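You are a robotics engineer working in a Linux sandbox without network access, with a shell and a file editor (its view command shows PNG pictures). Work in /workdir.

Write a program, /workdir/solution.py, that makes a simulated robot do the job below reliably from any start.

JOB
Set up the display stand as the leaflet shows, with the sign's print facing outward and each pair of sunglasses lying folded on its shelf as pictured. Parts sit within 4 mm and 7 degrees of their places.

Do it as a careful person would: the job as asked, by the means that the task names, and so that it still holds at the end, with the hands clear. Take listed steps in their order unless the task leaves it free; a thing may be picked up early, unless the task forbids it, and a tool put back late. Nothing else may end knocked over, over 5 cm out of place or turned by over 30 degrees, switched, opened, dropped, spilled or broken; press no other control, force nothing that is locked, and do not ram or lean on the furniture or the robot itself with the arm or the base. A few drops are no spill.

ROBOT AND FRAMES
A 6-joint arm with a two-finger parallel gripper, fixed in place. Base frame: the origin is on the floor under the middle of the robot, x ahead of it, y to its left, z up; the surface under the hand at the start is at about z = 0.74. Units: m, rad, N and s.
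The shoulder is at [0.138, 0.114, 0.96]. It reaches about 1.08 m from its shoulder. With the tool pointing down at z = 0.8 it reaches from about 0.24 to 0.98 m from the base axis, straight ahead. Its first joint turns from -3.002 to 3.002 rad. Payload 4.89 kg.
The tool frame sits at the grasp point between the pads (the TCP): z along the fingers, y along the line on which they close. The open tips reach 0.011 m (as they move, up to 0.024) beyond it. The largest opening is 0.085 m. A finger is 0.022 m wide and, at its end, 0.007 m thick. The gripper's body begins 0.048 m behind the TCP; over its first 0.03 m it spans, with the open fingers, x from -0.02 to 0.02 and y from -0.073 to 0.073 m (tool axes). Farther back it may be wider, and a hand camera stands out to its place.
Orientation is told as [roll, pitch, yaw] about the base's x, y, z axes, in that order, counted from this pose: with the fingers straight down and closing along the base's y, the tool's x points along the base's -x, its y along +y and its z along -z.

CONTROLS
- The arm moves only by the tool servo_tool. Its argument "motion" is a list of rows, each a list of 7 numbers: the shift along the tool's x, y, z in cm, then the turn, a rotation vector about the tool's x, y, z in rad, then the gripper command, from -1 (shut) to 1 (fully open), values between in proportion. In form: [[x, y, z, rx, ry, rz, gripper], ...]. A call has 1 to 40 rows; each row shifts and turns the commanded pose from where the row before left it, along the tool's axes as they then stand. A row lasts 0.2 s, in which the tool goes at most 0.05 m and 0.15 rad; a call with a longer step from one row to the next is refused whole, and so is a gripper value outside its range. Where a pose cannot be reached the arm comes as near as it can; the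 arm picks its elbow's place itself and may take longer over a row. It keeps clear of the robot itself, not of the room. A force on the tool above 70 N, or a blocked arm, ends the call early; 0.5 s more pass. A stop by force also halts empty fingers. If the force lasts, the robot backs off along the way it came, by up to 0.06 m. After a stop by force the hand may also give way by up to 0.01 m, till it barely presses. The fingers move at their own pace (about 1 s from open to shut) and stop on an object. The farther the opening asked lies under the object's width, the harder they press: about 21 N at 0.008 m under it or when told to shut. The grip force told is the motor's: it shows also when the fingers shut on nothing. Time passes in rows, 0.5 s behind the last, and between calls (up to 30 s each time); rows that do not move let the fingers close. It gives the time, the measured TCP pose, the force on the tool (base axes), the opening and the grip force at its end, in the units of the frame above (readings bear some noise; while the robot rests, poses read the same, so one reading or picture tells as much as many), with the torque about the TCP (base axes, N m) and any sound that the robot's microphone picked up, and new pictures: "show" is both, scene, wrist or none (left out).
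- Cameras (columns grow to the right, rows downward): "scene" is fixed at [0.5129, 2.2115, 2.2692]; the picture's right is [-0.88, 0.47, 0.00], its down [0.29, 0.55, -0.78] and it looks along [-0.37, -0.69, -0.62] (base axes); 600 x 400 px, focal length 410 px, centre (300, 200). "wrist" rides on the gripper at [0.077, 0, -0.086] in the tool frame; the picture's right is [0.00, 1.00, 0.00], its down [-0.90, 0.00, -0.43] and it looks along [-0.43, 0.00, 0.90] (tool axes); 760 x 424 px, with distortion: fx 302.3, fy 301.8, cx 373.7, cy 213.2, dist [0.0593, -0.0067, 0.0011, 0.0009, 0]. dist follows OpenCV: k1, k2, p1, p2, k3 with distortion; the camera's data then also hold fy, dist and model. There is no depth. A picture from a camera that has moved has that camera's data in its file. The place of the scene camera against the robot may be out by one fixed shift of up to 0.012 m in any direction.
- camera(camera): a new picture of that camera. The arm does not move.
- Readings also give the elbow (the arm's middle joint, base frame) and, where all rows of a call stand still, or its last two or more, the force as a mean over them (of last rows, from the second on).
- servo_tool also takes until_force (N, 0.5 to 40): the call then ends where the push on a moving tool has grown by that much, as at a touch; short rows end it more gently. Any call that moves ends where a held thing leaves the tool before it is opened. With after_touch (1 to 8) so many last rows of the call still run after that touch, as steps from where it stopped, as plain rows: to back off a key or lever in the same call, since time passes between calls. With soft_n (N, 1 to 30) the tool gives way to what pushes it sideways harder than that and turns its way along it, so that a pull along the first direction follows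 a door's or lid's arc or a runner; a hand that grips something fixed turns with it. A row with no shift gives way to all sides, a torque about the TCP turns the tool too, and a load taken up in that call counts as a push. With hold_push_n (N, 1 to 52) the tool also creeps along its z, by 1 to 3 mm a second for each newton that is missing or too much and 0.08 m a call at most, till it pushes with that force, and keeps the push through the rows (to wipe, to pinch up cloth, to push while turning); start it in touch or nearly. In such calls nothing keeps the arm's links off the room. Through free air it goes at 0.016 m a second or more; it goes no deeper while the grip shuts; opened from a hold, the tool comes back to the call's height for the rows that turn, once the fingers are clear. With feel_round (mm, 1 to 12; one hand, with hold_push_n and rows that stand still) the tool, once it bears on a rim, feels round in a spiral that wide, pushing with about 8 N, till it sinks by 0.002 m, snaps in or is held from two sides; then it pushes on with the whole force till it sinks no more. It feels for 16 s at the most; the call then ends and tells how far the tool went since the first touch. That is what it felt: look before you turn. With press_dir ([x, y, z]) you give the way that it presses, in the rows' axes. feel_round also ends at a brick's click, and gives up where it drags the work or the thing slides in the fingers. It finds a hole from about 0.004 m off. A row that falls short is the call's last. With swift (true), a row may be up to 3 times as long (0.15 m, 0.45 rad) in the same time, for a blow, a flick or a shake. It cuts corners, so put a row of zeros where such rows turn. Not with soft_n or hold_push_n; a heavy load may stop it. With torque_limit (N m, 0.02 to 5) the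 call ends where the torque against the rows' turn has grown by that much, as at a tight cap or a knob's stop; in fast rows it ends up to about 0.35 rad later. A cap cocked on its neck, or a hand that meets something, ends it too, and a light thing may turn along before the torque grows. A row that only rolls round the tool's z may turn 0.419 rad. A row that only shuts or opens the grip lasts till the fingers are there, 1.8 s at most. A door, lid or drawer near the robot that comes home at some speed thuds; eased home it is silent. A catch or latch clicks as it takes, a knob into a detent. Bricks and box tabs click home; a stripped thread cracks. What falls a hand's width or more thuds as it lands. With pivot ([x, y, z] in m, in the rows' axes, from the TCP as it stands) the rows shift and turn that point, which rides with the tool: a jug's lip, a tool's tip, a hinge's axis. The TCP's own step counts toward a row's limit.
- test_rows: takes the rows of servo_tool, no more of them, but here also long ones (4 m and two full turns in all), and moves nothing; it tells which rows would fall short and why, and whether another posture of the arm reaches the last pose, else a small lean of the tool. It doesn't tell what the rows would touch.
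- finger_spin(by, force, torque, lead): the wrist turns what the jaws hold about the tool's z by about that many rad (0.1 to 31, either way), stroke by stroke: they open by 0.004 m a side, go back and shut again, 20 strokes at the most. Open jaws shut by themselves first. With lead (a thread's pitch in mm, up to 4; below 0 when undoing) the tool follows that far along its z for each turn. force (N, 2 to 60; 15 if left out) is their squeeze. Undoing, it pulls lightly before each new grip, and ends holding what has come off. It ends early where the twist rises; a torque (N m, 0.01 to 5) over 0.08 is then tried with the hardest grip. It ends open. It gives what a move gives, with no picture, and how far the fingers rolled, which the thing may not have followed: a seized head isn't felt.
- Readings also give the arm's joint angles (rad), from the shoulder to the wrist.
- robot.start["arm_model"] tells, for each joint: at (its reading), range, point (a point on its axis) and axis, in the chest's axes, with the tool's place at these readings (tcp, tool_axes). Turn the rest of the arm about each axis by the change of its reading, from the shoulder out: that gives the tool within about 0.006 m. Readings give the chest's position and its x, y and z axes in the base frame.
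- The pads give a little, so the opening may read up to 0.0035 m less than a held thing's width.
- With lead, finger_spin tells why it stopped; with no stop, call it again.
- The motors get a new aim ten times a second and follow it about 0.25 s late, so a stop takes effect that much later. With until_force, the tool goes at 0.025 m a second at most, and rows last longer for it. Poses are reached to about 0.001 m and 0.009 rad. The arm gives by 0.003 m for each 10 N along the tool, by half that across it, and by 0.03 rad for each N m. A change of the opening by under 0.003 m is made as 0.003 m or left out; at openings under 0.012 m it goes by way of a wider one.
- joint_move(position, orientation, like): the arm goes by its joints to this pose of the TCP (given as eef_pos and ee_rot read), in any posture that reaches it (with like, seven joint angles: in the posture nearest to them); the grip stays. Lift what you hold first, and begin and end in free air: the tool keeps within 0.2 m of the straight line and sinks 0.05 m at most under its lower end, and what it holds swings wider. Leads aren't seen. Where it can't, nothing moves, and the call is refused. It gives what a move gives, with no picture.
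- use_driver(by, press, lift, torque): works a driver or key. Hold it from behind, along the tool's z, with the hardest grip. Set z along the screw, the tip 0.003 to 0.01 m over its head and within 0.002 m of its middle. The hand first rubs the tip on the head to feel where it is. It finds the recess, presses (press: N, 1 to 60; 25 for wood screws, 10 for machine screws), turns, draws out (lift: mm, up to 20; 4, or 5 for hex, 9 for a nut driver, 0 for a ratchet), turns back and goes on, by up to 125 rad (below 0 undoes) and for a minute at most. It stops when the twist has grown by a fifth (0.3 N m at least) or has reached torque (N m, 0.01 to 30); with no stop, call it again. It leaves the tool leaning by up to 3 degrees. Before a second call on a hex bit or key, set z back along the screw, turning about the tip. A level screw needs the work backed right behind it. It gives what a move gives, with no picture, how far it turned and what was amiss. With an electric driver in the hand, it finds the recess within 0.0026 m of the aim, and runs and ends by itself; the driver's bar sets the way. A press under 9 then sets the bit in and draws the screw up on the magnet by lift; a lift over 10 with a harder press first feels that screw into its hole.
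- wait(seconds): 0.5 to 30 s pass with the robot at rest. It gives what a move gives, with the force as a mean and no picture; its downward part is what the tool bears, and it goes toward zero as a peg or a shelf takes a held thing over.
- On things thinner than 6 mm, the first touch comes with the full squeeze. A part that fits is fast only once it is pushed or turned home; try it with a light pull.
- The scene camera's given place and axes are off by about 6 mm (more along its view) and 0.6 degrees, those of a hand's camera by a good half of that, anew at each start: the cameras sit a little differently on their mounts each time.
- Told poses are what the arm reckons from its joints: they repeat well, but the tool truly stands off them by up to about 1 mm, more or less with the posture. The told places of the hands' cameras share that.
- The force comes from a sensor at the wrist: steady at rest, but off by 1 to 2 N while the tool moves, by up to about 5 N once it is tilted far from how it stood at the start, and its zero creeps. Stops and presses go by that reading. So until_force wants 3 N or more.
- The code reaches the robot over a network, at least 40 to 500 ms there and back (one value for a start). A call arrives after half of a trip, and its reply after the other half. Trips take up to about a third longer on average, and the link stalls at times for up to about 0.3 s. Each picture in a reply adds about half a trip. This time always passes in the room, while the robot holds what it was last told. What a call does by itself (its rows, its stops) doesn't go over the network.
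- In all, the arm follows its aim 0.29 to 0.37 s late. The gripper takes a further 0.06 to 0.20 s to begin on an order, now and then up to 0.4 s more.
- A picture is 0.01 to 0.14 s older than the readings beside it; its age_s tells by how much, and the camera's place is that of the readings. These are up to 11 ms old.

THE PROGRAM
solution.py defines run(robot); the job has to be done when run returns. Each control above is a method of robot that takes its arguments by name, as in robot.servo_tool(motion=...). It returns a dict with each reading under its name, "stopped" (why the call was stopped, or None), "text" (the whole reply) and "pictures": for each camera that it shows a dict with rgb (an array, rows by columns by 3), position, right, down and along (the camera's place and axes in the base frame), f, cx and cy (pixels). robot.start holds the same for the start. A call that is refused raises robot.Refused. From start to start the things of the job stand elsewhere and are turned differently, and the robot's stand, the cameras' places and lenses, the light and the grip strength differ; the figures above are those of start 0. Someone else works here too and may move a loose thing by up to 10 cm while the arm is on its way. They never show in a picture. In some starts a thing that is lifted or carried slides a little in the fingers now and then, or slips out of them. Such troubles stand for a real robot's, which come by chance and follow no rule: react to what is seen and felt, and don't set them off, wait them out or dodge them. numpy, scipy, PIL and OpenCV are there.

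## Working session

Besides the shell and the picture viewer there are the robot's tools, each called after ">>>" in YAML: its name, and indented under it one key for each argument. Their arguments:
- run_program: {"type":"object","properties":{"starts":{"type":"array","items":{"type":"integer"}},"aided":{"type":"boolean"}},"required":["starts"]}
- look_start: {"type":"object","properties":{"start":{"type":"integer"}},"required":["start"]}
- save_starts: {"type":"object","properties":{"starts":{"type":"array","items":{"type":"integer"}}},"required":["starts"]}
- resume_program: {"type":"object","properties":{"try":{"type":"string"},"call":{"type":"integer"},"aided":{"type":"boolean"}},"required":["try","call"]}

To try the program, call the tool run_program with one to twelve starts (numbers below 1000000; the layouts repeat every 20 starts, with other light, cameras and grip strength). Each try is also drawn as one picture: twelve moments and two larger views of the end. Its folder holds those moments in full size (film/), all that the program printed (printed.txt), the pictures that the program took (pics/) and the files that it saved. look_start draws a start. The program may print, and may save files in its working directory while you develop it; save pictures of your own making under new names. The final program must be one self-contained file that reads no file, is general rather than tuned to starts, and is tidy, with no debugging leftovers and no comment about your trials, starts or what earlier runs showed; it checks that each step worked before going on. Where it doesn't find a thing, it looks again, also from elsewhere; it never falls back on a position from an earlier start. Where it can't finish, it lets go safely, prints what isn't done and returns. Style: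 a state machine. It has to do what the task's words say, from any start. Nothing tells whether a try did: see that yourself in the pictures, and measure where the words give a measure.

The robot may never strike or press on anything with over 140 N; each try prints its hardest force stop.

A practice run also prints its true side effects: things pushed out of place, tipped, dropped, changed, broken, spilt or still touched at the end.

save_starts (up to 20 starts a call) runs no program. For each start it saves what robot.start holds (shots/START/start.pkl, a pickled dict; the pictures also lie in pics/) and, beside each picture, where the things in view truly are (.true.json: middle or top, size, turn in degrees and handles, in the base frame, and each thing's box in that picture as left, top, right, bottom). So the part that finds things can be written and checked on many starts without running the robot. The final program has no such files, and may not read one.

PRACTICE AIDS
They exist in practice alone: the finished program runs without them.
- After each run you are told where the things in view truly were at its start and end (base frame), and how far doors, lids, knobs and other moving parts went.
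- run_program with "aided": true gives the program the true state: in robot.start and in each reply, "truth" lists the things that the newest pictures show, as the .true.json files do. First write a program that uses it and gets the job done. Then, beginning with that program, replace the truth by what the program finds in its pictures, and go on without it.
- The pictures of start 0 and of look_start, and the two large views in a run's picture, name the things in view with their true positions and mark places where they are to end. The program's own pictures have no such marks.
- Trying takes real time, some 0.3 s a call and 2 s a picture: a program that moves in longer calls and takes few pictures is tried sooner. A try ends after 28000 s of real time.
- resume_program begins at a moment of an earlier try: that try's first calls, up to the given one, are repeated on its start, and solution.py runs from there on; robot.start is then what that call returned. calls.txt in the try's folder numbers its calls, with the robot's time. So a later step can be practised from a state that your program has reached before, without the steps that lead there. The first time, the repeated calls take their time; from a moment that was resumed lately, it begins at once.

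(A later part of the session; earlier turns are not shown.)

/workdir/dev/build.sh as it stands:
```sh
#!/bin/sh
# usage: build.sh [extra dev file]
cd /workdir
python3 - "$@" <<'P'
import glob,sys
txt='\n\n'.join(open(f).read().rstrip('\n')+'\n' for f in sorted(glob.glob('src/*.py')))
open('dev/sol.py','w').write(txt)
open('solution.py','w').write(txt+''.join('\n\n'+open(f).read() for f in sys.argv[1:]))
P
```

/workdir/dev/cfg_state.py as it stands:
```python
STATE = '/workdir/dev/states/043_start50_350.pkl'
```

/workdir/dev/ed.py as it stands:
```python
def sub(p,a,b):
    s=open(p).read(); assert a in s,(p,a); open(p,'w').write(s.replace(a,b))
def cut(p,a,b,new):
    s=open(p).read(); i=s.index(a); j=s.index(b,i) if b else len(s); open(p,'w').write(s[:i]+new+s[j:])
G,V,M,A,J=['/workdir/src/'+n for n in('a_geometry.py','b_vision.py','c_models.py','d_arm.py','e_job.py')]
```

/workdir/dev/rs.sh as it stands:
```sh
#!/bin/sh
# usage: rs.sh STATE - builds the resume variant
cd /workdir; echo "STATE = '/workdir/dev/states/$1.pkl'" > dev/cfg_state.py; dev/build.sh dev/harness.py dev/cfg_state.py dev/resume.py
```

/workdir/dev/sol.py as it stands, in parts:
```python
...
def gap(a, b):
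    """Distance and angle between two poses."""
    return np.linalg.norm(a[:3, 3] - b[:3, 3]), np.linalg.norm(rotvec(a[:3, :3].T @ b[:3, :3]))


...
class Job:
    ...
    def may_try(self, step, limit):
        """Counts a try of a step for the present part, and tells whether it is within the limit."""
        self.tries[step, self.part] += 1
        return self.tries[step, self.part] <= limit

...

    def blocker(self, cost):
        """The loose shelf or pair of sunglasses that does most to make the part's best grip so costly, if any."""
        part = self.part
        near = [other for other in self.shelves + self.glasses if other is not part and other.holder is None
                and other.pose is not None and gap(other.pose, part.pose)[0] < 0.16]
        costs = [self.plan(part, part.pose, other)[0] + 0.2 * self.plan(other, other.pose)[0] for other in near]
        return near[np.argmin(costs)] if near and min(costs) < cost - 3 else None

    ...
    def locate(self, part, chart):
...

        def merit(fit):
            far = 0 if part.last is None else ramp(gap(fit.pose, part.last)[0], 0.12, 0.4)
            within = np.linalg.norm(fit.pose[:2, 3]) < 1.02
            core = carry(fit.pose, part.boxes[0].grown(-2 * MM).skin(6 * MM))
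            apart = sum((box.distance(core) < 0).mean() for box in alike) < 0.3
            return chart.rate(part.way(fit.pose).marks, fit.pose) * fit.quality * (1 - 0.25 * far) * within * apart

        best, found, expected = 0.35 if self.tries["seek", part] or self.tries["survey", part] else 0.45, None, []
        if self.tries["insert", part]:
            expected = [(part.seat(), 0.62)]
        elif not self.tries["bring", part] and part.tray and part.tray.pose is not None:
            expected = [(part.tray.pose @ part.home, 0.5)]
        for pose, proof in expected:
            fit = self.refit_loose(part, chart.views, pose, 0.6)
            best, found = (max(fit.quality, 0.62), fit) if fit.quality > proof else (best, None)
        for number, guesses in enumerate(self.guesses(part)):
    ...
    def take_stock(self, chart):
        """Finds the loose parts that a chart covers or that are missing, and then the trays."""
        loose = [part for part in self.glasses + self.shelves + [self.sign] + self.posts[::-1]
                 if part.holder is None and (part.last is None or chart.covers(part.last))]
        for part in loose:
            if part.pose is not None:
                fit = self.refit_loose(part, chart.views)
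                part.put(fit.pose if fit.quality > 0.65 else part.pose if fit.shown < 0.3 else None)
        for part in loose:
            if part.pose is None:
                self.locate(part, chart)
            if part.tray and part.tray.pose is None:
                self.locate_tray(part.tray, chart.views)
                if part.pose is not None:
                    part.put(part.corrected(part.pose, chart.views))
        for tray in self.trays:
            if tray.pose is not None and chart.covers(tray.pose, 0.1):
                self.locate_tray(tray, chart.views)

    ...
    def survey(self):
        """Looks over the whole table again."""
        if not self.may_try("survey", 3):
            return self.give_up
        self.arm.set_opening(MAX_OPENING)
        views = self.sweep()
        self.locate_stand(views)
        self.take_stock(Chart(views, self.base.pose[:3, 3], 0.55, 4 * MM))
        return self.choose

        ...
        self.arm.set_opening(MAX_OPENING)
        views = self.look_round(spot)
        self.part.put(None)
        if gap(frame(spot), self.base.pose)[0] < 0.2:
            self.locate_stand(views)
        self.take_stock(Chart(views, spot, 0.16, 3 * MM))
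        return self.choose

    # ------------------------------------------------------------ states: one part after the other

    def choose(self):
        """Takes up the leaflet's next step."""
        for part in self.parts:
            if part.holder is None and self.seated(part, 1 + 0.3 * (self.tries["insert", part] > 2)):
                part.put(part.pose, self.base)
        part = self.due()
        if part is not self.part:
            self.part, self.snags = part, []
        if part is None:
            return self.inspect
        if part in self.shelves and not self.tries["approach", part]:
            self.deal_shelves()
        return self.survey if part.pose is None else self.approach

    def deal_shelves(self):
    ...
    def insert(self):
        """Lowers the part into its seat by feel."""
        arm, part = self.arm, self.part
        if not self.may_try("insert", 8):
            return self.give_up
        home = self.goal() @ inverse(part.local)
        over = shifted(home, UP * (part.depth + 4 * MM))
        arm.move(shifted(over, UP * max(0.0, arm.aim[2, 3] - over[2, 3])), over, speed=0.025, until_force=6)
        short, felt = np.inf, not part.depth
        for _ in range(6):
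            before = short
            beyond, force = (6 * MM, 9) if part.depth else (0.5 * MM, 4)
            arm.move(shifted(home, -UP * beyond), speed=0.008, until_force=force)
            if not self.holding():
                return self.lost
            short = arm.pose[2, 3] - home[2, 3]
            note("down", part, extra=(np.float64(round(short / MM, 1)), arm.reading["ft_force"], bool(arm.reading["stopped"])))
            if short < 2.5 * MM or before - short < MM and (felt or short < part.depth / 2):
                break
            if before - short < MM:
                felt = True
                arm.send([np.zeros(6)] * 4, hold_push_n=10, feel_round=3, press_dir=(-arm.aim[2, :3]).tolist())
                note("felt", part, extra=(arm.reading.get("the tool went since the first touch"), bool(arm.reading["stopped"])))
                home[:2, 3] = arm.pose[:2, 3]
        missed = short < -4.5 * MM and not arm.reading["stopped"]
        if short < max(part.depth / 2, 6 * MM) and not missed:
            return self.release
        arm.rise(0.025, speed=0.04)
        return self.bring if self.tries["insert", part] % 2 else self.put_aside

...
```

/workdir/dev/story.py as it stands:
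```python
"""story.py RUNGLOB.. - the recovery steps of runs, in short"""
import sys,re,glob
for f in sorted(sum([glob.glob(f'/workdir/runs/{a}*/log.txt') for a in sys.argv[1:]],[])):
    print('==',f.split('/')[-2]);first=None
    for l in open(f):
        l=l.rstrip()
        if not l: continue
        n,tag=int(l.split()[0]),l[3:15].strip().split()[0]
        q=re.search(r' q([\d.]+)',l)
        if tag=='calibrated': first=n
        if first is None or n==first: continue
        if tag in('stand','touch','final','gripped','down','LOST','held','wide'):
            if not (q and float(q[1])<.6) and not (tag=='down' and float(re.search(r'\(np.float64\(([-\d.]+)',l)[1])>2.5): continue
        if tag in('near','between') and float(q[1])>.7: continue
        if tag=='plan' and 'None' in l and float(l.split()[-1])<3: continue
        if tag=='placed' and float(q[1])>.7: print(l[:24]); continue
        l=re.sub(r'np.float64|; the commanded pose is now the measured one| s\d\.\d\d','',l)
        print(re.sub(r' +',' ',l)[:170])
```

>>> resume_program:
  try: "043_start52"
  call: 62
  aided: true

```text
start 52: the program ran to its end; ended at 288 s after 52 calls; force stops 0; side effects: none; picture: runs/048_start52/film.png
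truly, at the start (base frame, m): walnut display base middle [0.521, -0.24, 0.754], turned -31.0 degrees; short brass post middle [0.694, 0.091, 0.77], turned -135.0 degrees; white display shelf middle [0.605, 0.003, 0.756], turned -135.0 degrees; yellow sunglasses middle [0.344, -0.484, 0.763], turned -140.0 degrees; medium brass post middle [0.752, 0.033, 0.787], turned -135.0 degrees; white display shelf middle [0.664, -0.056, 0.756], turned -135.0 degrees; teal sunglasses middle [0.293, -0.42, 0.765], turned -141.0 degrees; tall brass post middle [0.811, -0.026, 0.805], turned -135.0 degrees; white display shelf middle [0.723, -0.115, 0.756], turned -135.0 degrees; pink sunglasses middle [0.239, -0.356, 0.763], turned -140.0 degrees; black name sign middle [0.198, -0.497, 0.776], turned 129.0 degrees; display leaflet middle [0.652, -0.475, 0.873], turned -138.0 degrees; yellow sunglasses inner arm middle [0.354, -0.49, 0.752], turned to -0.0 degrees (shut 0.0, open 86.0); teal sunglasses inner arm middle [0.305, -0.423, 0.752], turned to -0.0 degrees (shut 0.0, open 86.0); teal sunglasses outer arm middle [0.293, -0.433, 0.748], turned to -0.0 degrees (shut 0.0, open 86.0); sample tray middle [0.269, -0.439, 0.749], turned -141.0 degrees
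truly, at the end (base frame, m): walnut display base middle [0.52, -0.24, 0.754], turned -32.0 degrees; white display shelf middle [0.605, 0.003, 0.756], turned -135.0 degrees; yellow sunglasses middle [0.344, -0.484, 0.763], turned -140.0 degrees; medium brass post middle [0.702, -0.103, 0.751], turned 153.0 degrees; white display shelf middle [0.688, -0.084, 0.763], turned -135.0 degrees; teal sunglasses middle [0.293, -0.42, 0.765], turned -141.0 degrees; tall brass post middle [0.811, -0.026, 0.805], turned -135.0 degrees; white display shelf middle [0.741, -0.145, 0.756], turned -134.0 degrees; pink sunglasses middle [0.239, -0.356, 0.763], turned -140.0 degrees; black name sign middle [0.198, -0.497, 0.776], turned 129.0 degrees; post tray middle [0.685, -0.035, 0.751], turned -135.0 degrees
truly, parts that move: yellow sunglasses inner arm turns from 0 (shut) to 86 (open) degrees: -0 at the start, -0 to -0 on the way, -0 at the end; teal sunglasses inner arm turns from 0 (shut) to 86 (open) degrees: -0 at the start, -0 to -0 on the way, -0 at the end; teal sunglasses outer arm turns from 0 (shut) to 86 (open) degrees: -0 at the start, -0 to -0 on the way, -0 at the end; pink sunglasses outer arm turns from 0 (shut) to 86 (open) degrees: 0.7 at the start, 0.7 to 0.7 on the way, 0.7 at the end; pink sunglasses inner arm turns from 0 (shut) to 86 (open) degrees: -0 at the start, -0 to -0 on the way, -0 at the end
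```

```bash
cd /workdir && sed 's/np.float64//; s/  */ /g' runs/048_start52/log.txt | cut -c1-150 | grep -v "stand base"; dev/rs.sh 043_start50_350
```

```text
 0 calibrated
 10 found sh-short q0.77 s1.00 at [ 0.7413 -0.1455 0.7562] yaw 45.5 E[-0.1 -0.6 0.2] -0 t0 merit 0.72 slant 0
 10 found sh-tall p q0.65 s1.00 at [ 0.6878 -0.0848 0.7705] yaw 45.0 E[-0.7 0.5 -7.5] -0 t163 merit 0.60 slant 180
 52 GAVE UP
```

>>> resume_program:
  try: "043_start50"
  call: 350
  aided: true

```text
start 50: the program ran to its end; ended at 909 s after 49 calls; force stops 0; side effects: none; picture: runs/049_start50/film.png
truly, at the start (base frame, m): walnut display base middle [0.427, -0.332, 0.754], turned -59.0 degrees; short brass post middle [0.658, -0.015, 0.77], turned -135.0 degrees; white display shelf middle [0.57, -0.103, 0.756], turned -135.0 degrees; yellow sunglasses middle [0.32, -0.584, 0.763], turned -136.0 degrees; medium brass post middle [0.717, -0.074, 0.787], turned -135.0 degrees; white display shelf middle [0.629, -0.162, 0.756], turned -135.0 degrees; teal sunglasses middle [0.263, -0.525, 0.765], turned -136.0 degrees; tall brass post middle [0.776, -0.132, 0.805], turned -135.0 degrees; white display shelf middle [0.687, -0.221, 0.756], turned -135.0 degrees; pink sunglasses middle [0.204, -0.465, 0.763], turned -136.0 degrees; black name sign middle [0.175, -0.61, 0.776], turned 134.0 degrees; post tray middle [0.65, -0.141, 0.751], turned -135.0 degrees; display leaflet middle [0.702, -0.513, 0.873], turned -121.0 degrees
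truly, at the end (base frame, m): walnut display base middle [0.426, -0.331, 0.754], turned -59.0 degrees; white display shelf middle [0.447, -0.254, 0.864], turned 120.0 degrees; yellow sunglasses middle [0.35, -0.312, 0.82], turned -59.0 degrees; white display shelf middle [0.458, -0.378, 0.829], turned 121.0 degrees; teal sunglasses middle [0.263, -0.525, 0.765], turned -136.0 degrees; tall brass post middle [0.447, -0.254, 0.808], turned -60.0 degrees; white display shelf middle [0.354, -0.309, 0.794], turned 121.0 degrees; pink sunglasses middle [0.205, -0.465, 0.763], turned -135.0 degrees; black name sign middle [0.406, -0.419, 0.779], turned -59.0 degrees; yellow sunglasses inner arm middle [0.357, -0.304, 0.809], turned to -0.0 degrees (shut 0.0, open 86.0); yellow sunglasses outer arm middle [0.359, -0.31, 0.805], turned to 0.7 degrees (shut 0.0, open 86.0); pink sunglasses outer arm middle [0.209, -0.474, 0.748], turned to 0.7 degrees (shut 0.0, open 86.0); sample tray middle [0.242, -0.546, 0.749], turned -136.0 degrees; post tray middle [0.65, -0.141, 0.751], turned -135.0 degrees; brown sample box right lid wing middle [0.467, -0.346, 0.531], turned to 0.0 degrees (shut 90.0, open 0.0); display leaflet middle [0.702, -0.513, 0.873], turned -121.0 degrees
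truly, parts that move: brown sample box right lid wing turns from 90 (shut) to 0 (open) degrees: 0 at the start, 0 to 0 on the way, 0 at the end; brown sample box lid turns from 90 (shut) to 0 (open) degrees: 0 at the start, 0 to 0 on the way, 0 at the end; brown sample box right side turns from 90 (shut) to 0 (open) degrees: 0 at the start, 0 to 0 on the way, 0 at the end; brown sample box back wall turns from 90 (shut) to 0 (open) degrees: -0 at the start, -0 to -0 on the way, -0 at the end; yellow sunglasses outer arm turns from 0 (shut) to 86 (open) degrees: 1.2 at the start, 0.1 to 1.2 on the way, 0.7 at the end; yellow sunglasses inner arm turns from 0 (shut) to 86 (open) degrees: 0.1 at the start, -0 to 0.1 on the way, -0 at the end; pink sunglasses outer arm turns from 0 (shut) to 86 (open) degrees: 0.7 at the start, 0.7 to 0.7 on the way, 0.7 at the end; teal sunglasses outer arm turns from 0 (shut) to 86 (open) degrees: -0 at the start, -0 to -0 on the way, -0 at the end
```

```bash
cd /workdir && sed 's/np.float64//; s/  */ /g' runs/049_start50/log.txt | cut -c1-150 | grep -v "stand base"
```

```text
 0 calibrated
 10 found yellow su q1.00 s0.90 at [ 0.3626 -0.2969 0.8244] yaw -50.6 E[-0.3 0.4 -0.5] 0 t56 merit 0.74 slant 58
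 10 plan yellow su -88 6.2
 13 near yellow su q0.84 s0.92 d[0.3 0.7 0.5] r[ 1.2 -1.3 0. ] E[-0.7 0.3 0.3] 0 t56 
 15 near yellow su q0.77 s0.94 d[-0.2 -0.2 0.5] r[-0. -0.1 -0.1] E[-0.7 -0.2 0.3] 0 t56 
 17 between yellow su q0.64 s0.94 d[-0.2 -0.2 0.3] r[0.2 0.2 0.2] E[-0.4 3.3 13.2] -6 t4 
 18 plan yellow su -88 6.2
 20 near yellow su q0.26 s0.67 d[-2.8 1.8 -0.7] r[ 0.1 -1.4 1.6] E[-2.6 5.1 12.1] -4 t3 
 30 found yellow su q1.00 s1.00 at [ 0.352 -0.3041 0.8211] yaw -45.4 E[-0.7 0.6 -1. ] -0 t3 merit 0.84 slant 6
 30 plan yellow su None 0.1
 33 near yellow su q1.00 s0.69 d[ 0.4 -0. 0.3] r[-1.1 0.2 0.2] E[-0.4 0.9 -0.6] -0 t3 
 35 near yellow su q0.97 s1.00 d[-0.6 0.1 0.4] r[-0.4 1.4 -0. ] E[-0.9 0.5 -0.2] -0 t3 
 37 between yellow su q0.93 s1.00 d[ 0. 0.1 -0.1] r[-0.1 -0.4 -0.1] E[-0.9 0.5 -0.2] -0 t3 
 38 gripped yellow su (0.0412, 33.6, [1.2, -0.2, 1.0])
 39 way out yellow su [-0.01545481 0.0041411 0. ]
 42 held yellow su q0.84 s0.77 d[ 0.4 0.3 -0.3] r[-1.6 -0.6 0.1] E[-1.3 0.5 0.3] 1 t4 
 44 held yellow su q0.80 s0.80 d[ 0.2 0.3 -0.1] r[-1.7 -0.6 -0.1] E[-0.7 0.5 0.7] -0 t2 
 46 down yellow su ((-0.1), [1.2, -0.4, 1.0], False)
 49 placed yellow su q1.00 s1.00 d[-0.3 -1.5 -0.4] r[1.9 1.5 0.2] E[-1.1 -0.8 0.5] -0 t1 
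```

```bash
cd /workdir; python3 - <<'E'
import sys; sys.path.insert(0,'dev')
from ed import *
sub(J,'''    def blocker(self, cost):
        """The loose shelf or pair of sunglasses that does most to make the part's best grip so costly, if any."""
        part = self.part
        near = [other for other in self.shelves + self.glasses if other is not part and other.holder is None
                and other.pose is not None and gap(other.pose, part.pose)[0] < 0.16]
''','''    def neighbours(self):
        """The loose shelves and sunglasses round the place where the part last was, the nearest first."""
        distances = {other: gap(other.pose, self.part.last)[0] for other in self.shelves + self.glasses
                     if other is not self.part and other.holder is None and other.pose is not None}
        return [other for other in sorted(distances, key=distances.get) if distances[other] < 0.16]

    def blocker(self, cost):
        """The neighbour that does most to make the part's best grip so costly, if any."""
        part, near = self.part, self.neighbours()
''')
sub(J,'''        return self.survey if part.pose is None else self.approach
''','''        if part.pose is not None:
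            return self.approach
        if not self.may_try("search", 7):
            return self.give_up
        steps = (self.survey,) if part.last is None else (self.seek, self.survey, self.uncover)
        return steps[self.tries["search", part] % len(steps)]
''')
sub(J,'''        if not self.may_try("survey", 3):
            return self.give_up
''','')
sub(J,'''self.tries["seek", part] or self.tries["survey", part] else''','''self.tries["seek", part] or self.tries["search", part] else''')
sub(J,'''    # ------------------------------------------------------------ states: one part after the other
''','''    def uncover(self):
        """Turns to the nearest loose thing under which the part may lie, to take it away."""
        near = self.neighbours()
        if not near:
            return self.choose
        self.part = near[0]
        return self.approach

    # ------------------------------------------------------------ states: one part after the other
''')
E
grep -n '"survey"' src/*.py dev/*.py; dev/rs.sh 043_start52_62
```

```text
dev/sol.py:1531:        best, found, expected = 0.35 if self.tries["seek", part] or self.tries["survey", part] else 0.45, None, []
dev/sol.py:1626:        if not self.may_try("survey", 3):
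```

>>> resume_program:
  try: "043_start52"
  call: 62
  aided: true

```text
start 52: the program ran to its end; ended at 376 s after 88 calls; force stops 0; side effects: none; picture: runs/050_start52/film.png
truly, at the start (base frame, m): walnut display base middle [0.521, -0.24, 0.754], turned -31.0 degrees; short brass post middle [0.694, 0.091, 0.77], turned -135.0 degrees; white display shelf middle [0.605, 0.003, 0.756], turned -135.0 degrees; yellow sunglasses middle [0.344, -0.484, 0.763], turned -140.0 degrees; medium brass post middle [0.752, 0.033, 0.787], turned -135.0 degrees; white display shelf middle [0.664, -0.056, 0.756], turned -135.0 degrees; teal sunglasses middle [0.293, -0.42, 0.765], turned -141.0 degrees; tall brass post middle [0.811, -0.026, 0.805], turned -135.0 degrees; white display shelf middle [0.723, -0.115, 0.756], turned -135.0 degrees; pink sunglasses middle [0.239, -0.356, 0.763], turned -140.0 degrees; black name sign middle [0.198, -0.497, 0.776], turned 129.0 degrees; display leaflet middle [0.652, -0.475, 0.873], turned -138.0 degrees; yellow sunglasses inner arm middle [0.354, -0.49, 0.752], turned to -0.0 degrees (shut 0.0, open 86.0); teal sunglasses inner arm middle [0.305, -0.423, 0.752], turned to -0.0 degrees (shut 0.0, open 86.0); teal sunglasses outer arm middle [0.293, -0.433, 0.748], turned to -0.0 degrees (shut 0.0, open 86.0); sample tray middle [0.269, -0.439, 0.749], turned -141.0 degrees
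truly, at the end (base frame, m): walnut display base middle [0.52, -0.239, 0.754], turned -32.0 degrees; short brass post middle [0.447, -0.253, 0.773], turned -122.0 degrees; white display shelf middle [0.605, 0.003, 0.756], turned -135.0 degrees; yellow sunglasses middle [0.344, -0.484, 0.763], turned -140.0 degrees; medium brass post middle [0.57, -0.265, 0.79], turned 58.0 degrees; white display shelf middle [0.351, -0.713, 0.751], turned 160.0 degrees; teal sunglasses middle [0.293, -0.42, 0.765], turned -141.0 degrees; tall brass post middle [0.811, -0.026, 0.805], turned -135.0 degrees; white display shelf middle [0.742, -0.145, 0.756], turned -134.0 degrees; pink sunglasses middle [0.239, -0.356, 0.763], turned -140.0 degrees; black name sign middle [0.198, -0.497, 0.776], turned 129.0 degrees; display leaflet middle [0.652, -0.475, 0.873], turned -138.0 degrees; post tray middle [0.685, -0.035, 0.751], turned -135.0 degrees; teal sunglasses inner arm middle [0.305, -0.423, 0.752], turned to -0.0 degrees (shut 0.0, open 86.0); yellow sunglasses outer arm middle [0.348, -0.494, 0.748], turned to 0.7 degrees (shut 0.0, open 86.0); sample tray middle [0.269, -0.439, 0.749], turned -141.0 degrees
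truly, parts that move: yellow sunglasses inner arm turns from 0 (shut) to 86 (open) degrees: -0 at the start, -0 to -0 on the way, -0 at the end; teal sunglasses inner arm turns from 0 (shut) to 86 (open) degrees: -0 at the start, -0 to -0 on the way, -0 at the end; teal sunglasses outer arm turns from 0 (shut) to 86 (open) degrees: -0 at the start, -0 to -0 on the way, -0 at the end; pink sunglasses outer arm turns from 0 (shut) to 86 (open) degrees: 0.7 at the start, 0.7 to 0.7 on the way, 0.7 at the end; yellow sunglasses outer arm turns from 0 (shut) to 86 (open) degrees: 0.7 at the start, 0.7 to 0.7 on the way, 0.7 at the end; pink sunglasses inner arm turns from 0 (shut) to 86 (open) degrees: -0 at the start, -0 to -0 on the way, -0 at the end
```

```bash
cd /workdir && sed 's/np.float64//; s/  */ /g' runs/050_start52/log.txt | cut -c1-150 | grep -v "stand base"
```

```text
 0 calibrated
 10 found sh-short q0.79 s1.00 at [ 0.7415 -0.1453 0.7562] yaw 45.6 E[ 0.2 -0.6 0.2] -0 t0 merit 0.74 slant 0
 10 found sh-tall p q0.65 s1.00 at [ 0.6877 -0.0848 0.7705] yaw 45.0 E[-0.8 0.4 -7.5] 0 t163 merit 0.60 slant 180
 10 found medium po q0.85 s0.52 at [ 0.7024 -0.1023 0.7521] yaw 152.1 E[0. 1.1 0.8] -1 t90 merit 0.41 slant 90
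 10 plan medium po 180 47.2
 10 blocker sh-tall p 
 10 plan sh-tall p 0 0.3
 13 near sh-tall p q0.57 s1.00 d[ 1.1 0.2 -1.1] r[ 0. 0. -0.1] E[ 0.1 1.1 -6.4] -0 t163 
 15 near sh-tall p q0.90 s0.96 d[-1.1 -0.1 -6.5] r[-10.8 -12. 0.2] E[-0.7 0.3 0.2] 0 t163 
 16 bumped sh-tall p 
 17 plan sh-tall p 180 6.1
 20 near sh-tall p q0.86 s1.00 d[ 1.7 -1.2 0.1] r[2.3 1.6 0.5] E[-0.3 2.3 0.5] 1 t164 
 22 near sh-tall p q0.75 s1.00 d[-0. -0.2 0.4] r[ 0.9 1.5 -0.4] E[-0.5 2.5 0.1] 0 t164 
 24 between sh-tall p q0.69 s1.00 d[-0. -0.3 0.3] r[1. 0.8 0.1] E[-0.7 2.8 -0.3] 0 t164 
 26 gripped sh-tall p (0.02, 40.9, [0.3, 0.2, 0.2])
 28 landing sh-tall p (array([ 0.348, -0.716, 0.751]), 180, 1)
 31 landed sh-tall p ((2.6), [-0.3, -0.3, 0.4])
 43 found sh-tall p q1.00 s1.00 at [ 0.3504 -0.7134 0.751 ] yaw 160.1 E[ 0.4 -0.6 -0. ] 0 t180 merit 0.93 slant 180
 43 plan medium po 0 2.1
 46 near medium po q0.97 s0.77 d[-0.3 0.5 -0.3] r[-0. 0. 0.5] E[0.5 0.8 1.2] -0 t90 
 48 near medium po q0.99 s1.00 d[-0.1 -1.3 -1.5] r[ 0. -0. -0.] E[ 0. -0.7 0. ] -0 t90 
 50 between medium po q0.99 s1.00 d[-0. 0.1 0. ] r[ 0. -0. 0.] E[ 0.1 -0.7 0.1] -0 t90 
 51 gripped medium po (0.0121, 40.8, [0.4, -0.6, 0.9])
 53 landing medium po (array([0.812, 0.212, 0.782]), 0, 1)
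 55 landed medium po ((0.3), [0.9, 0.8, 0.3])
 67 found medium po q0.84 s1.00 at [0.8136 0.2122 0.7832] yaw 10.3 merit 0.71 slant 0
 67 plan medium po None 0.0
 70 near medium po q0.94 s1.00 d[-0.4 -0.2 -0.6] r[ 0. 0. -10.2] 
 72 near medium po q0.96 s1.00 d[ 1.1 -0.4 -2.2] r[0. 0. 4.7] 
 74 between medium po q0.95 s1.00 d[0.1 0.1 0.3] r[0. 0. 0.5] 
 75 gripped medium po (0.0121, 41.0, [0.2, -0.5, 0.1])
 78 held medium po q1.00 s0.44 d[-0.1 0. 0.7] r[ 0.1 -0.1 -0. ] E[ 1.6 0. -2.5] 1 t180 
 80 held medium po q1.00 s0.46 d[ 0.1 -0. 0.6] r[0. 0.1 0.1] E[ 1.3 -0.1 -2.2] 0 t180 
 82 touch medium po q1.00 s0.46 d[ 0.9 -0. -1.4] r[-0.2 -0.8 -0.3] E[ 0.6 0. -0.9] 0 t180 
 85 down medium po ((-1.1), [0.3, -0.6, 0.4], True)
 88 placed medium po q1.00 s0.75 d[-0.3 0. -0.9] r[ 0.4 -0.5 -0.5] E[-0. -0. -0.3] -0 t180 
```

```bash
cd /workdir && cat > dev/hide.py <<'E'
class Job(Job):
    def locate(self, part, chart):
        if part in self.posts and not any(self.tries['put aside', s] for s in self.shelves):
            return
        super().locate(part, chart)
E
dev/build.sh dev/harness.py dev/cfg_state.py dev/resume.py dev/hide.py
```

```text
(no output)
```

>>> resume_program:
  try: "043_start52"
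  call: 62
  aided: true

```text
start 52: the program ran to its end; ended at 413 s after 104 calls; force stops 0; side effects: none; picture: runs/051_start52/film.png
truly, at the start (base frame, m): walnut display base middle [0.521, -0.24, 0.754], turned -31.0 degrees; short brass post middle [0.694, 0.091, 0.77], turned -135.0 degrees; white display shelf middle [0.605, 0.003, 0.756], turned -135.0 degrees; yellow sunglasses middle [0.344, -0.484, 0.763], turned -140.0 degrees; medium brass post middle [0.752, 0.033, 0.787], turned -135.0 degrees; white display shelf middle [0.664, -0.056, 0.756], turned -135.0 degrees; teal sunglasses middle [0.293, -0.42, 0.765], turned -141.0 degrees; tall brass post middle [0.811, -0.026, 0.805], turned -135.0 degrees; white display shelf middle [0.723, -0.115, 0.756], turned -135.0 degrees; pink sunglasses middle [0.239, -0.356, 0.763], turned -140.0 degrees; black name sign middle [0.198, -0.497, 0.776], turned 129.0 degrees; display leaflet middle [0.652, -0.475, 0.873], turned -138.0 degrees; yellow sunglasses inner arm middle [0.354, -0.49, 0.752], turned to -0.0 degrees (shut 0.0, open 86.0); teal sunglasses inner arm middle [0.305, -0.423, 0.752], turned to -0.0 degrees (shut 0.0, open 86.0); teal sunglasses outer arm middle [0.293, -0.433, 0.748], turned to -0.0 degrees (shut 0.0, open 86.0); sample tray middle [0.269, -0.439, 0.749], turned -141.0 degrees
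truly, at the end (base frame, m): walnut display base middle [0.52, -0.239, 0.754], turned -31.0 degrees; short brass post middle [0.446, -0.252, 0.773], turned -121.0 degrees; white display shelf middle [0.605, 0.003, 0.756], turned -135.0 degrees; yellow sunglasses middle [0.344, -0.484, 0.763], turned -140.0 degrees; medium brass post middle [0.57, -0.265, 0.79], turned 58.0 degrees; white display shelf middle [0.349, -0.714, 0.751], turned 160.0 degrees; teal sunglasses middle [0.293, -0.42, 0.765], turned -141.0 degrees; tall brass post middle [0.811, -0.026, 0.805], turned -135.0 degrees; white display shelf middle [0.741, -0.145, 0.756], turned -134.0 degrees; pink sunglasses middle [0.239, -0.356, 0.763], turned -140.0 degrees; black name sign middle [0.198, -0.497, 0.776], turned 129.0 degrees; display leaflet middle [0.652, -0.475, 0.873], turned -138.0 degrees; post tray middle [0.685, -0.035, 0.751], turned -135.0 degrees; teal sunglasses inner arm middle [0.305, -0.423, 0.752], turned to -0.0 degrees (shut 0.0, open 86.0); yellow sunglasses outer arm middle [0.348, -0.494, 0.748], turned to 0.7 degrees (shut 0.0, open 86.0); sample tray middle [0.269, -0.439, 0.749], turned -141.0 degrees
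truly, parts that move: yellow sunglasses inner arm turns from 0 (shut) to 86 (open) degrees: -0 at the start, -0 to -0 on the way, -0 at the end; teal sunglasses inner arm turns from 0 (shut) to 86 (open) degrees: -0 at the start, -0 to -0 on the way, -0 at the end; teal sunglasses outer arm turns from 0 (shut) to 86 (open) degrees: -0 at the start, -0 to -0 on the way, -0 at the end; pink sunglasses outer arm turns from 0 (shut) to 86 (open) degrees: 0.7 at the start, 0.7 to 0.7 on the way, 0.7 at the end; pink sunglasses inner arm turns from 0 (shut) to 86 (open) degrees: -0 at the start, -0 to -0 on the way, -0 at the end; yellow sunglasses outer arm turns from 0 (shut) to 86 (open) degrees: 0.7 at the start, 0.7 to 0.7 on the way, 0.7 at the end
```

```bash
cd /workdir && python3 dev/story.py 051; dev/rs.sh 043_start51_420
```

```text
== 051_start52
 10 found sh-short q0.78 at [ 0.7413 -0.1456 0.7562] yaw 45.5 E[-0.2 -0.6 0.2] -0 t0 merit 0.73 slant 0
 10 found sh-tall p q0.65 at [ 0.6876 -0.0848 0.7705] yaw 45.0 E[-0.8 0.4 -7.5] -0 t163 merit 0.60 slant 180
 24 plan sh-tall p 180 6.1
 31 between sh-tall p q0.69 d[-0.4 0.4 0.1] r[-0.8 -0.7 -0.1] E[-0.6 1.8 0.1] 0 t163
 35 landing sh-tall p (array([ 0.348, -0.716, 0.751]), 180, 1)
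 38 landed sh-tall p ((0.6), [0.0, -0.4, 0.3])
 50 found sh-tall p q1.00 at [ 0.3493 -0.7144 0.751 ] yaw 160.0 E[-0.4 -0.2 -0. ] -0 t180 merit 0.93 slant 180
 59 found medium po q0.97 at [ 0.7019 -0.1035 0.7497] yaw 152.6 E[-0.2 -1.3 -0.5] -0 t90 merit 0.71 slant 90
 59 plan medium po 0 3.1
 69 landing medium po (array([0.812, 0.212, 0.782]), 0, 1)
 71 landed medium po ((0.5), [0.9, 0.8, 0.8])
 83 found medium po q0.87 at [0.8127 0.2117 0.7833] yaw 11.3 E[ 0.6 -0.4 1.3] 1 t180 merit 0.72 slant 0
104 placed     medium po
```

>>> resume_program:
  try: "043_start51"
  call: 420
  aided: true

```text
start 51: the program ran to its end; ended at 1298 s after 65 calls; force stops 0; side effects: none; picture: runs/052_start51/film.png
truly, at the start (base frame, m): walnut display base middle [0.524, -0.307, 0.754], turned 28.0 degrees; white display shelf middle [0.677, -0.064, 0.756], turned -137.0 degrees; yellow sunglasses middle [0.405, -0.577, 0.763], turned -138.0 degrees; medium brass post middle [0.825, -0.04, 0.787], turned -137.0 degrees; white display shelf middle [0.733, -0.125, 0.756], turned -137.0 degrees; teal sunglasses middle [0.351, -0.514, 0.765], turned -139.0 degrees; tall brass post middle [0.881, -0.1, 0.805], turned -137.0 degrees; white display shelf middle [0.79, -0.186, 0.756], turned -137.0 degrees; pink sunglasses middle [0.296, -0.451, 0.763], turned -138.0 degrees; black name sign middle [0.259, -0.595, 0.776], turned 131.0 degrees; pink sunglasses inner arm middle [0.305, -0.457, 0.752], turned to -0.0 degrees (shut 0.0, open 86.0); sample tray middle [0.328, -0.534, 0.749], turned -139.0 degrees; teal sunglasses inner arm middle [0.363, -0.517, 0.752], turned to -0.0 degrees (shut 0.0, open 86.0); teal sunglasses outer arm middle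 [0.351, -0.527, 0.748], turned to -0.0 degrees (shut 0.0, open 86.0); yellow sunglasses inner arm middle [0.414, -0.582, 0.752], turned to -0.0 degrees (shut 0.0, open 86.0); yellow sunglasses outer arm middle [0.409, -0.586, 0.748], turned to 0.7 degrees (shut 0.0, open 86.0)
truly, at the end (base frame, m): walnut display base middle [0.553, -0.371, 0.754], turned 32.0 degrees; short brass post middle [0.531, -0.443, 0.773], turned -149.0 degrees; white display shelf middle [0.558, -0.414, 0.783], turned -154.0 degrees; yellow sunglasses middle [0.405, -0.577, 0.763], turned -138.0 degrees; white display shelf middle [0.598, -0.338, 0.829], turned -148.0 degrees; teal sunglasses middle [0.601, -0.342, 0.857], turned 32.0 degrees; white display shelf middle [0.474, -0.35, 0.864], turned -149.0 degrees; pink sunglasses middle [0.477, -0.354, 0.89], turned 31.0 degrees; pink sunglasses inner arm middle [0.469, -0.347, 0.879], turned to -0.0 degrees (shut 0.0, open 86.0); pink sunglasses outer arm middle [0.475, -0.344, 0.875], turned to 0.7 degrees (shut 0.0, open 86.0); teal sunglasses inner arm middle [0.589, -0.337, 0.844], turned to -0.0 degrees (shut 0.0, open 86.0); teal sunglasses outer arm middle [0.603, -0.33, 0.84], turned to -0.0 degrees (shut 0.0, open 86.0); sample tray middle [0.328, -0.534, 0.749], turned -139.0 degrees; yellow sunglasses outer arm middle [0.409, -0.586, 0.748], turned to 0.7 degrees (shut 0.0, open 86.0); display leaflet middle [0.754, -0.498, 0.873], turned -130.0 degrees
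truly, parts that move: pink sunglasses inner arm turns from 0 (shut) to 86 (open) degrees: -0 at the start, -0 to 0.4 on the way, -0 at the end; teal sunglasses inner arm turns from 0 (shut) to 86 (open) degrees: -0 at the start, -0 to -0 on the way, -0 at the end; teal sunglasses outer arm turns from 0 (shut) to 86 (open) degrees: -0 at the start, -0 to -0 on the way, -0 at the end; yellow sunglasses inner arm turns from 0 (shut) to 86 (open) degrees: -0 at the start, -0 to -0 on the way, -0 at the end; yellow sunglasses outer arm turns from 0 (shut) to 86 (open) degrees: 0.7 at the start, 0.7 to 0.7 on the way, 0.7 at the end; pink sunglasses outer arm turns from 0 (shut) to 86 (open) degrees: 4.9 at the start, 0.1 to 5.5 on the way, 0.7 at the end
```

```bash
cd /workdir && python3 dev/story.py 052
```

```text
== 052_start51
 10 found pink sung q0.66 at [ 0.2885 -0.5226 0.7679] yaw -158.6 E[-0.6 -2.9 0.1] -1 t83 merit 0.47 slant 83
 10 plan pink sung -88 6.3
 13 near pink sung q0.68 d[ 0.3 0.3 -0. ] r[ 0.7 0.4 -0.1] E[-1. -2.9 -0.1] -1 t83
 15 near pink sung q0.62 d[ 0.1 -0.1 -0.8] r[-0.5 1. -0.1] E[-1. -2.1 -0.1] -1 t83
 17 between pink sung q0.60 d[ 0. -0.1 -0.1] r[-0.3 0. -0. ] E[-1. -2. -0.1] -1 t83
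 20 landing pink sung (array([ 0.528, -0.127, 0.761]), -88, 1)
 22 landed pink sung ((2.1), [-0.4, -0.3, 0.5])
 34 found pink sung q0.98 at [ 0.5257 -0.129 0.7614] yaw -34.1 E[-0.2 -1.4 0. ] -0 t83 merit 0.77 slant 84
 34 plan pink sung -88 10.0
 37 nudged pink sung
 47 found pink sung q1.00 at [ 0.4927 -0.1766 0.7583] yaw -37.2 E[-0.5 0.2 0.3] -0 t1 merit 0.82 slant 0
 65 placed     pink sung
```

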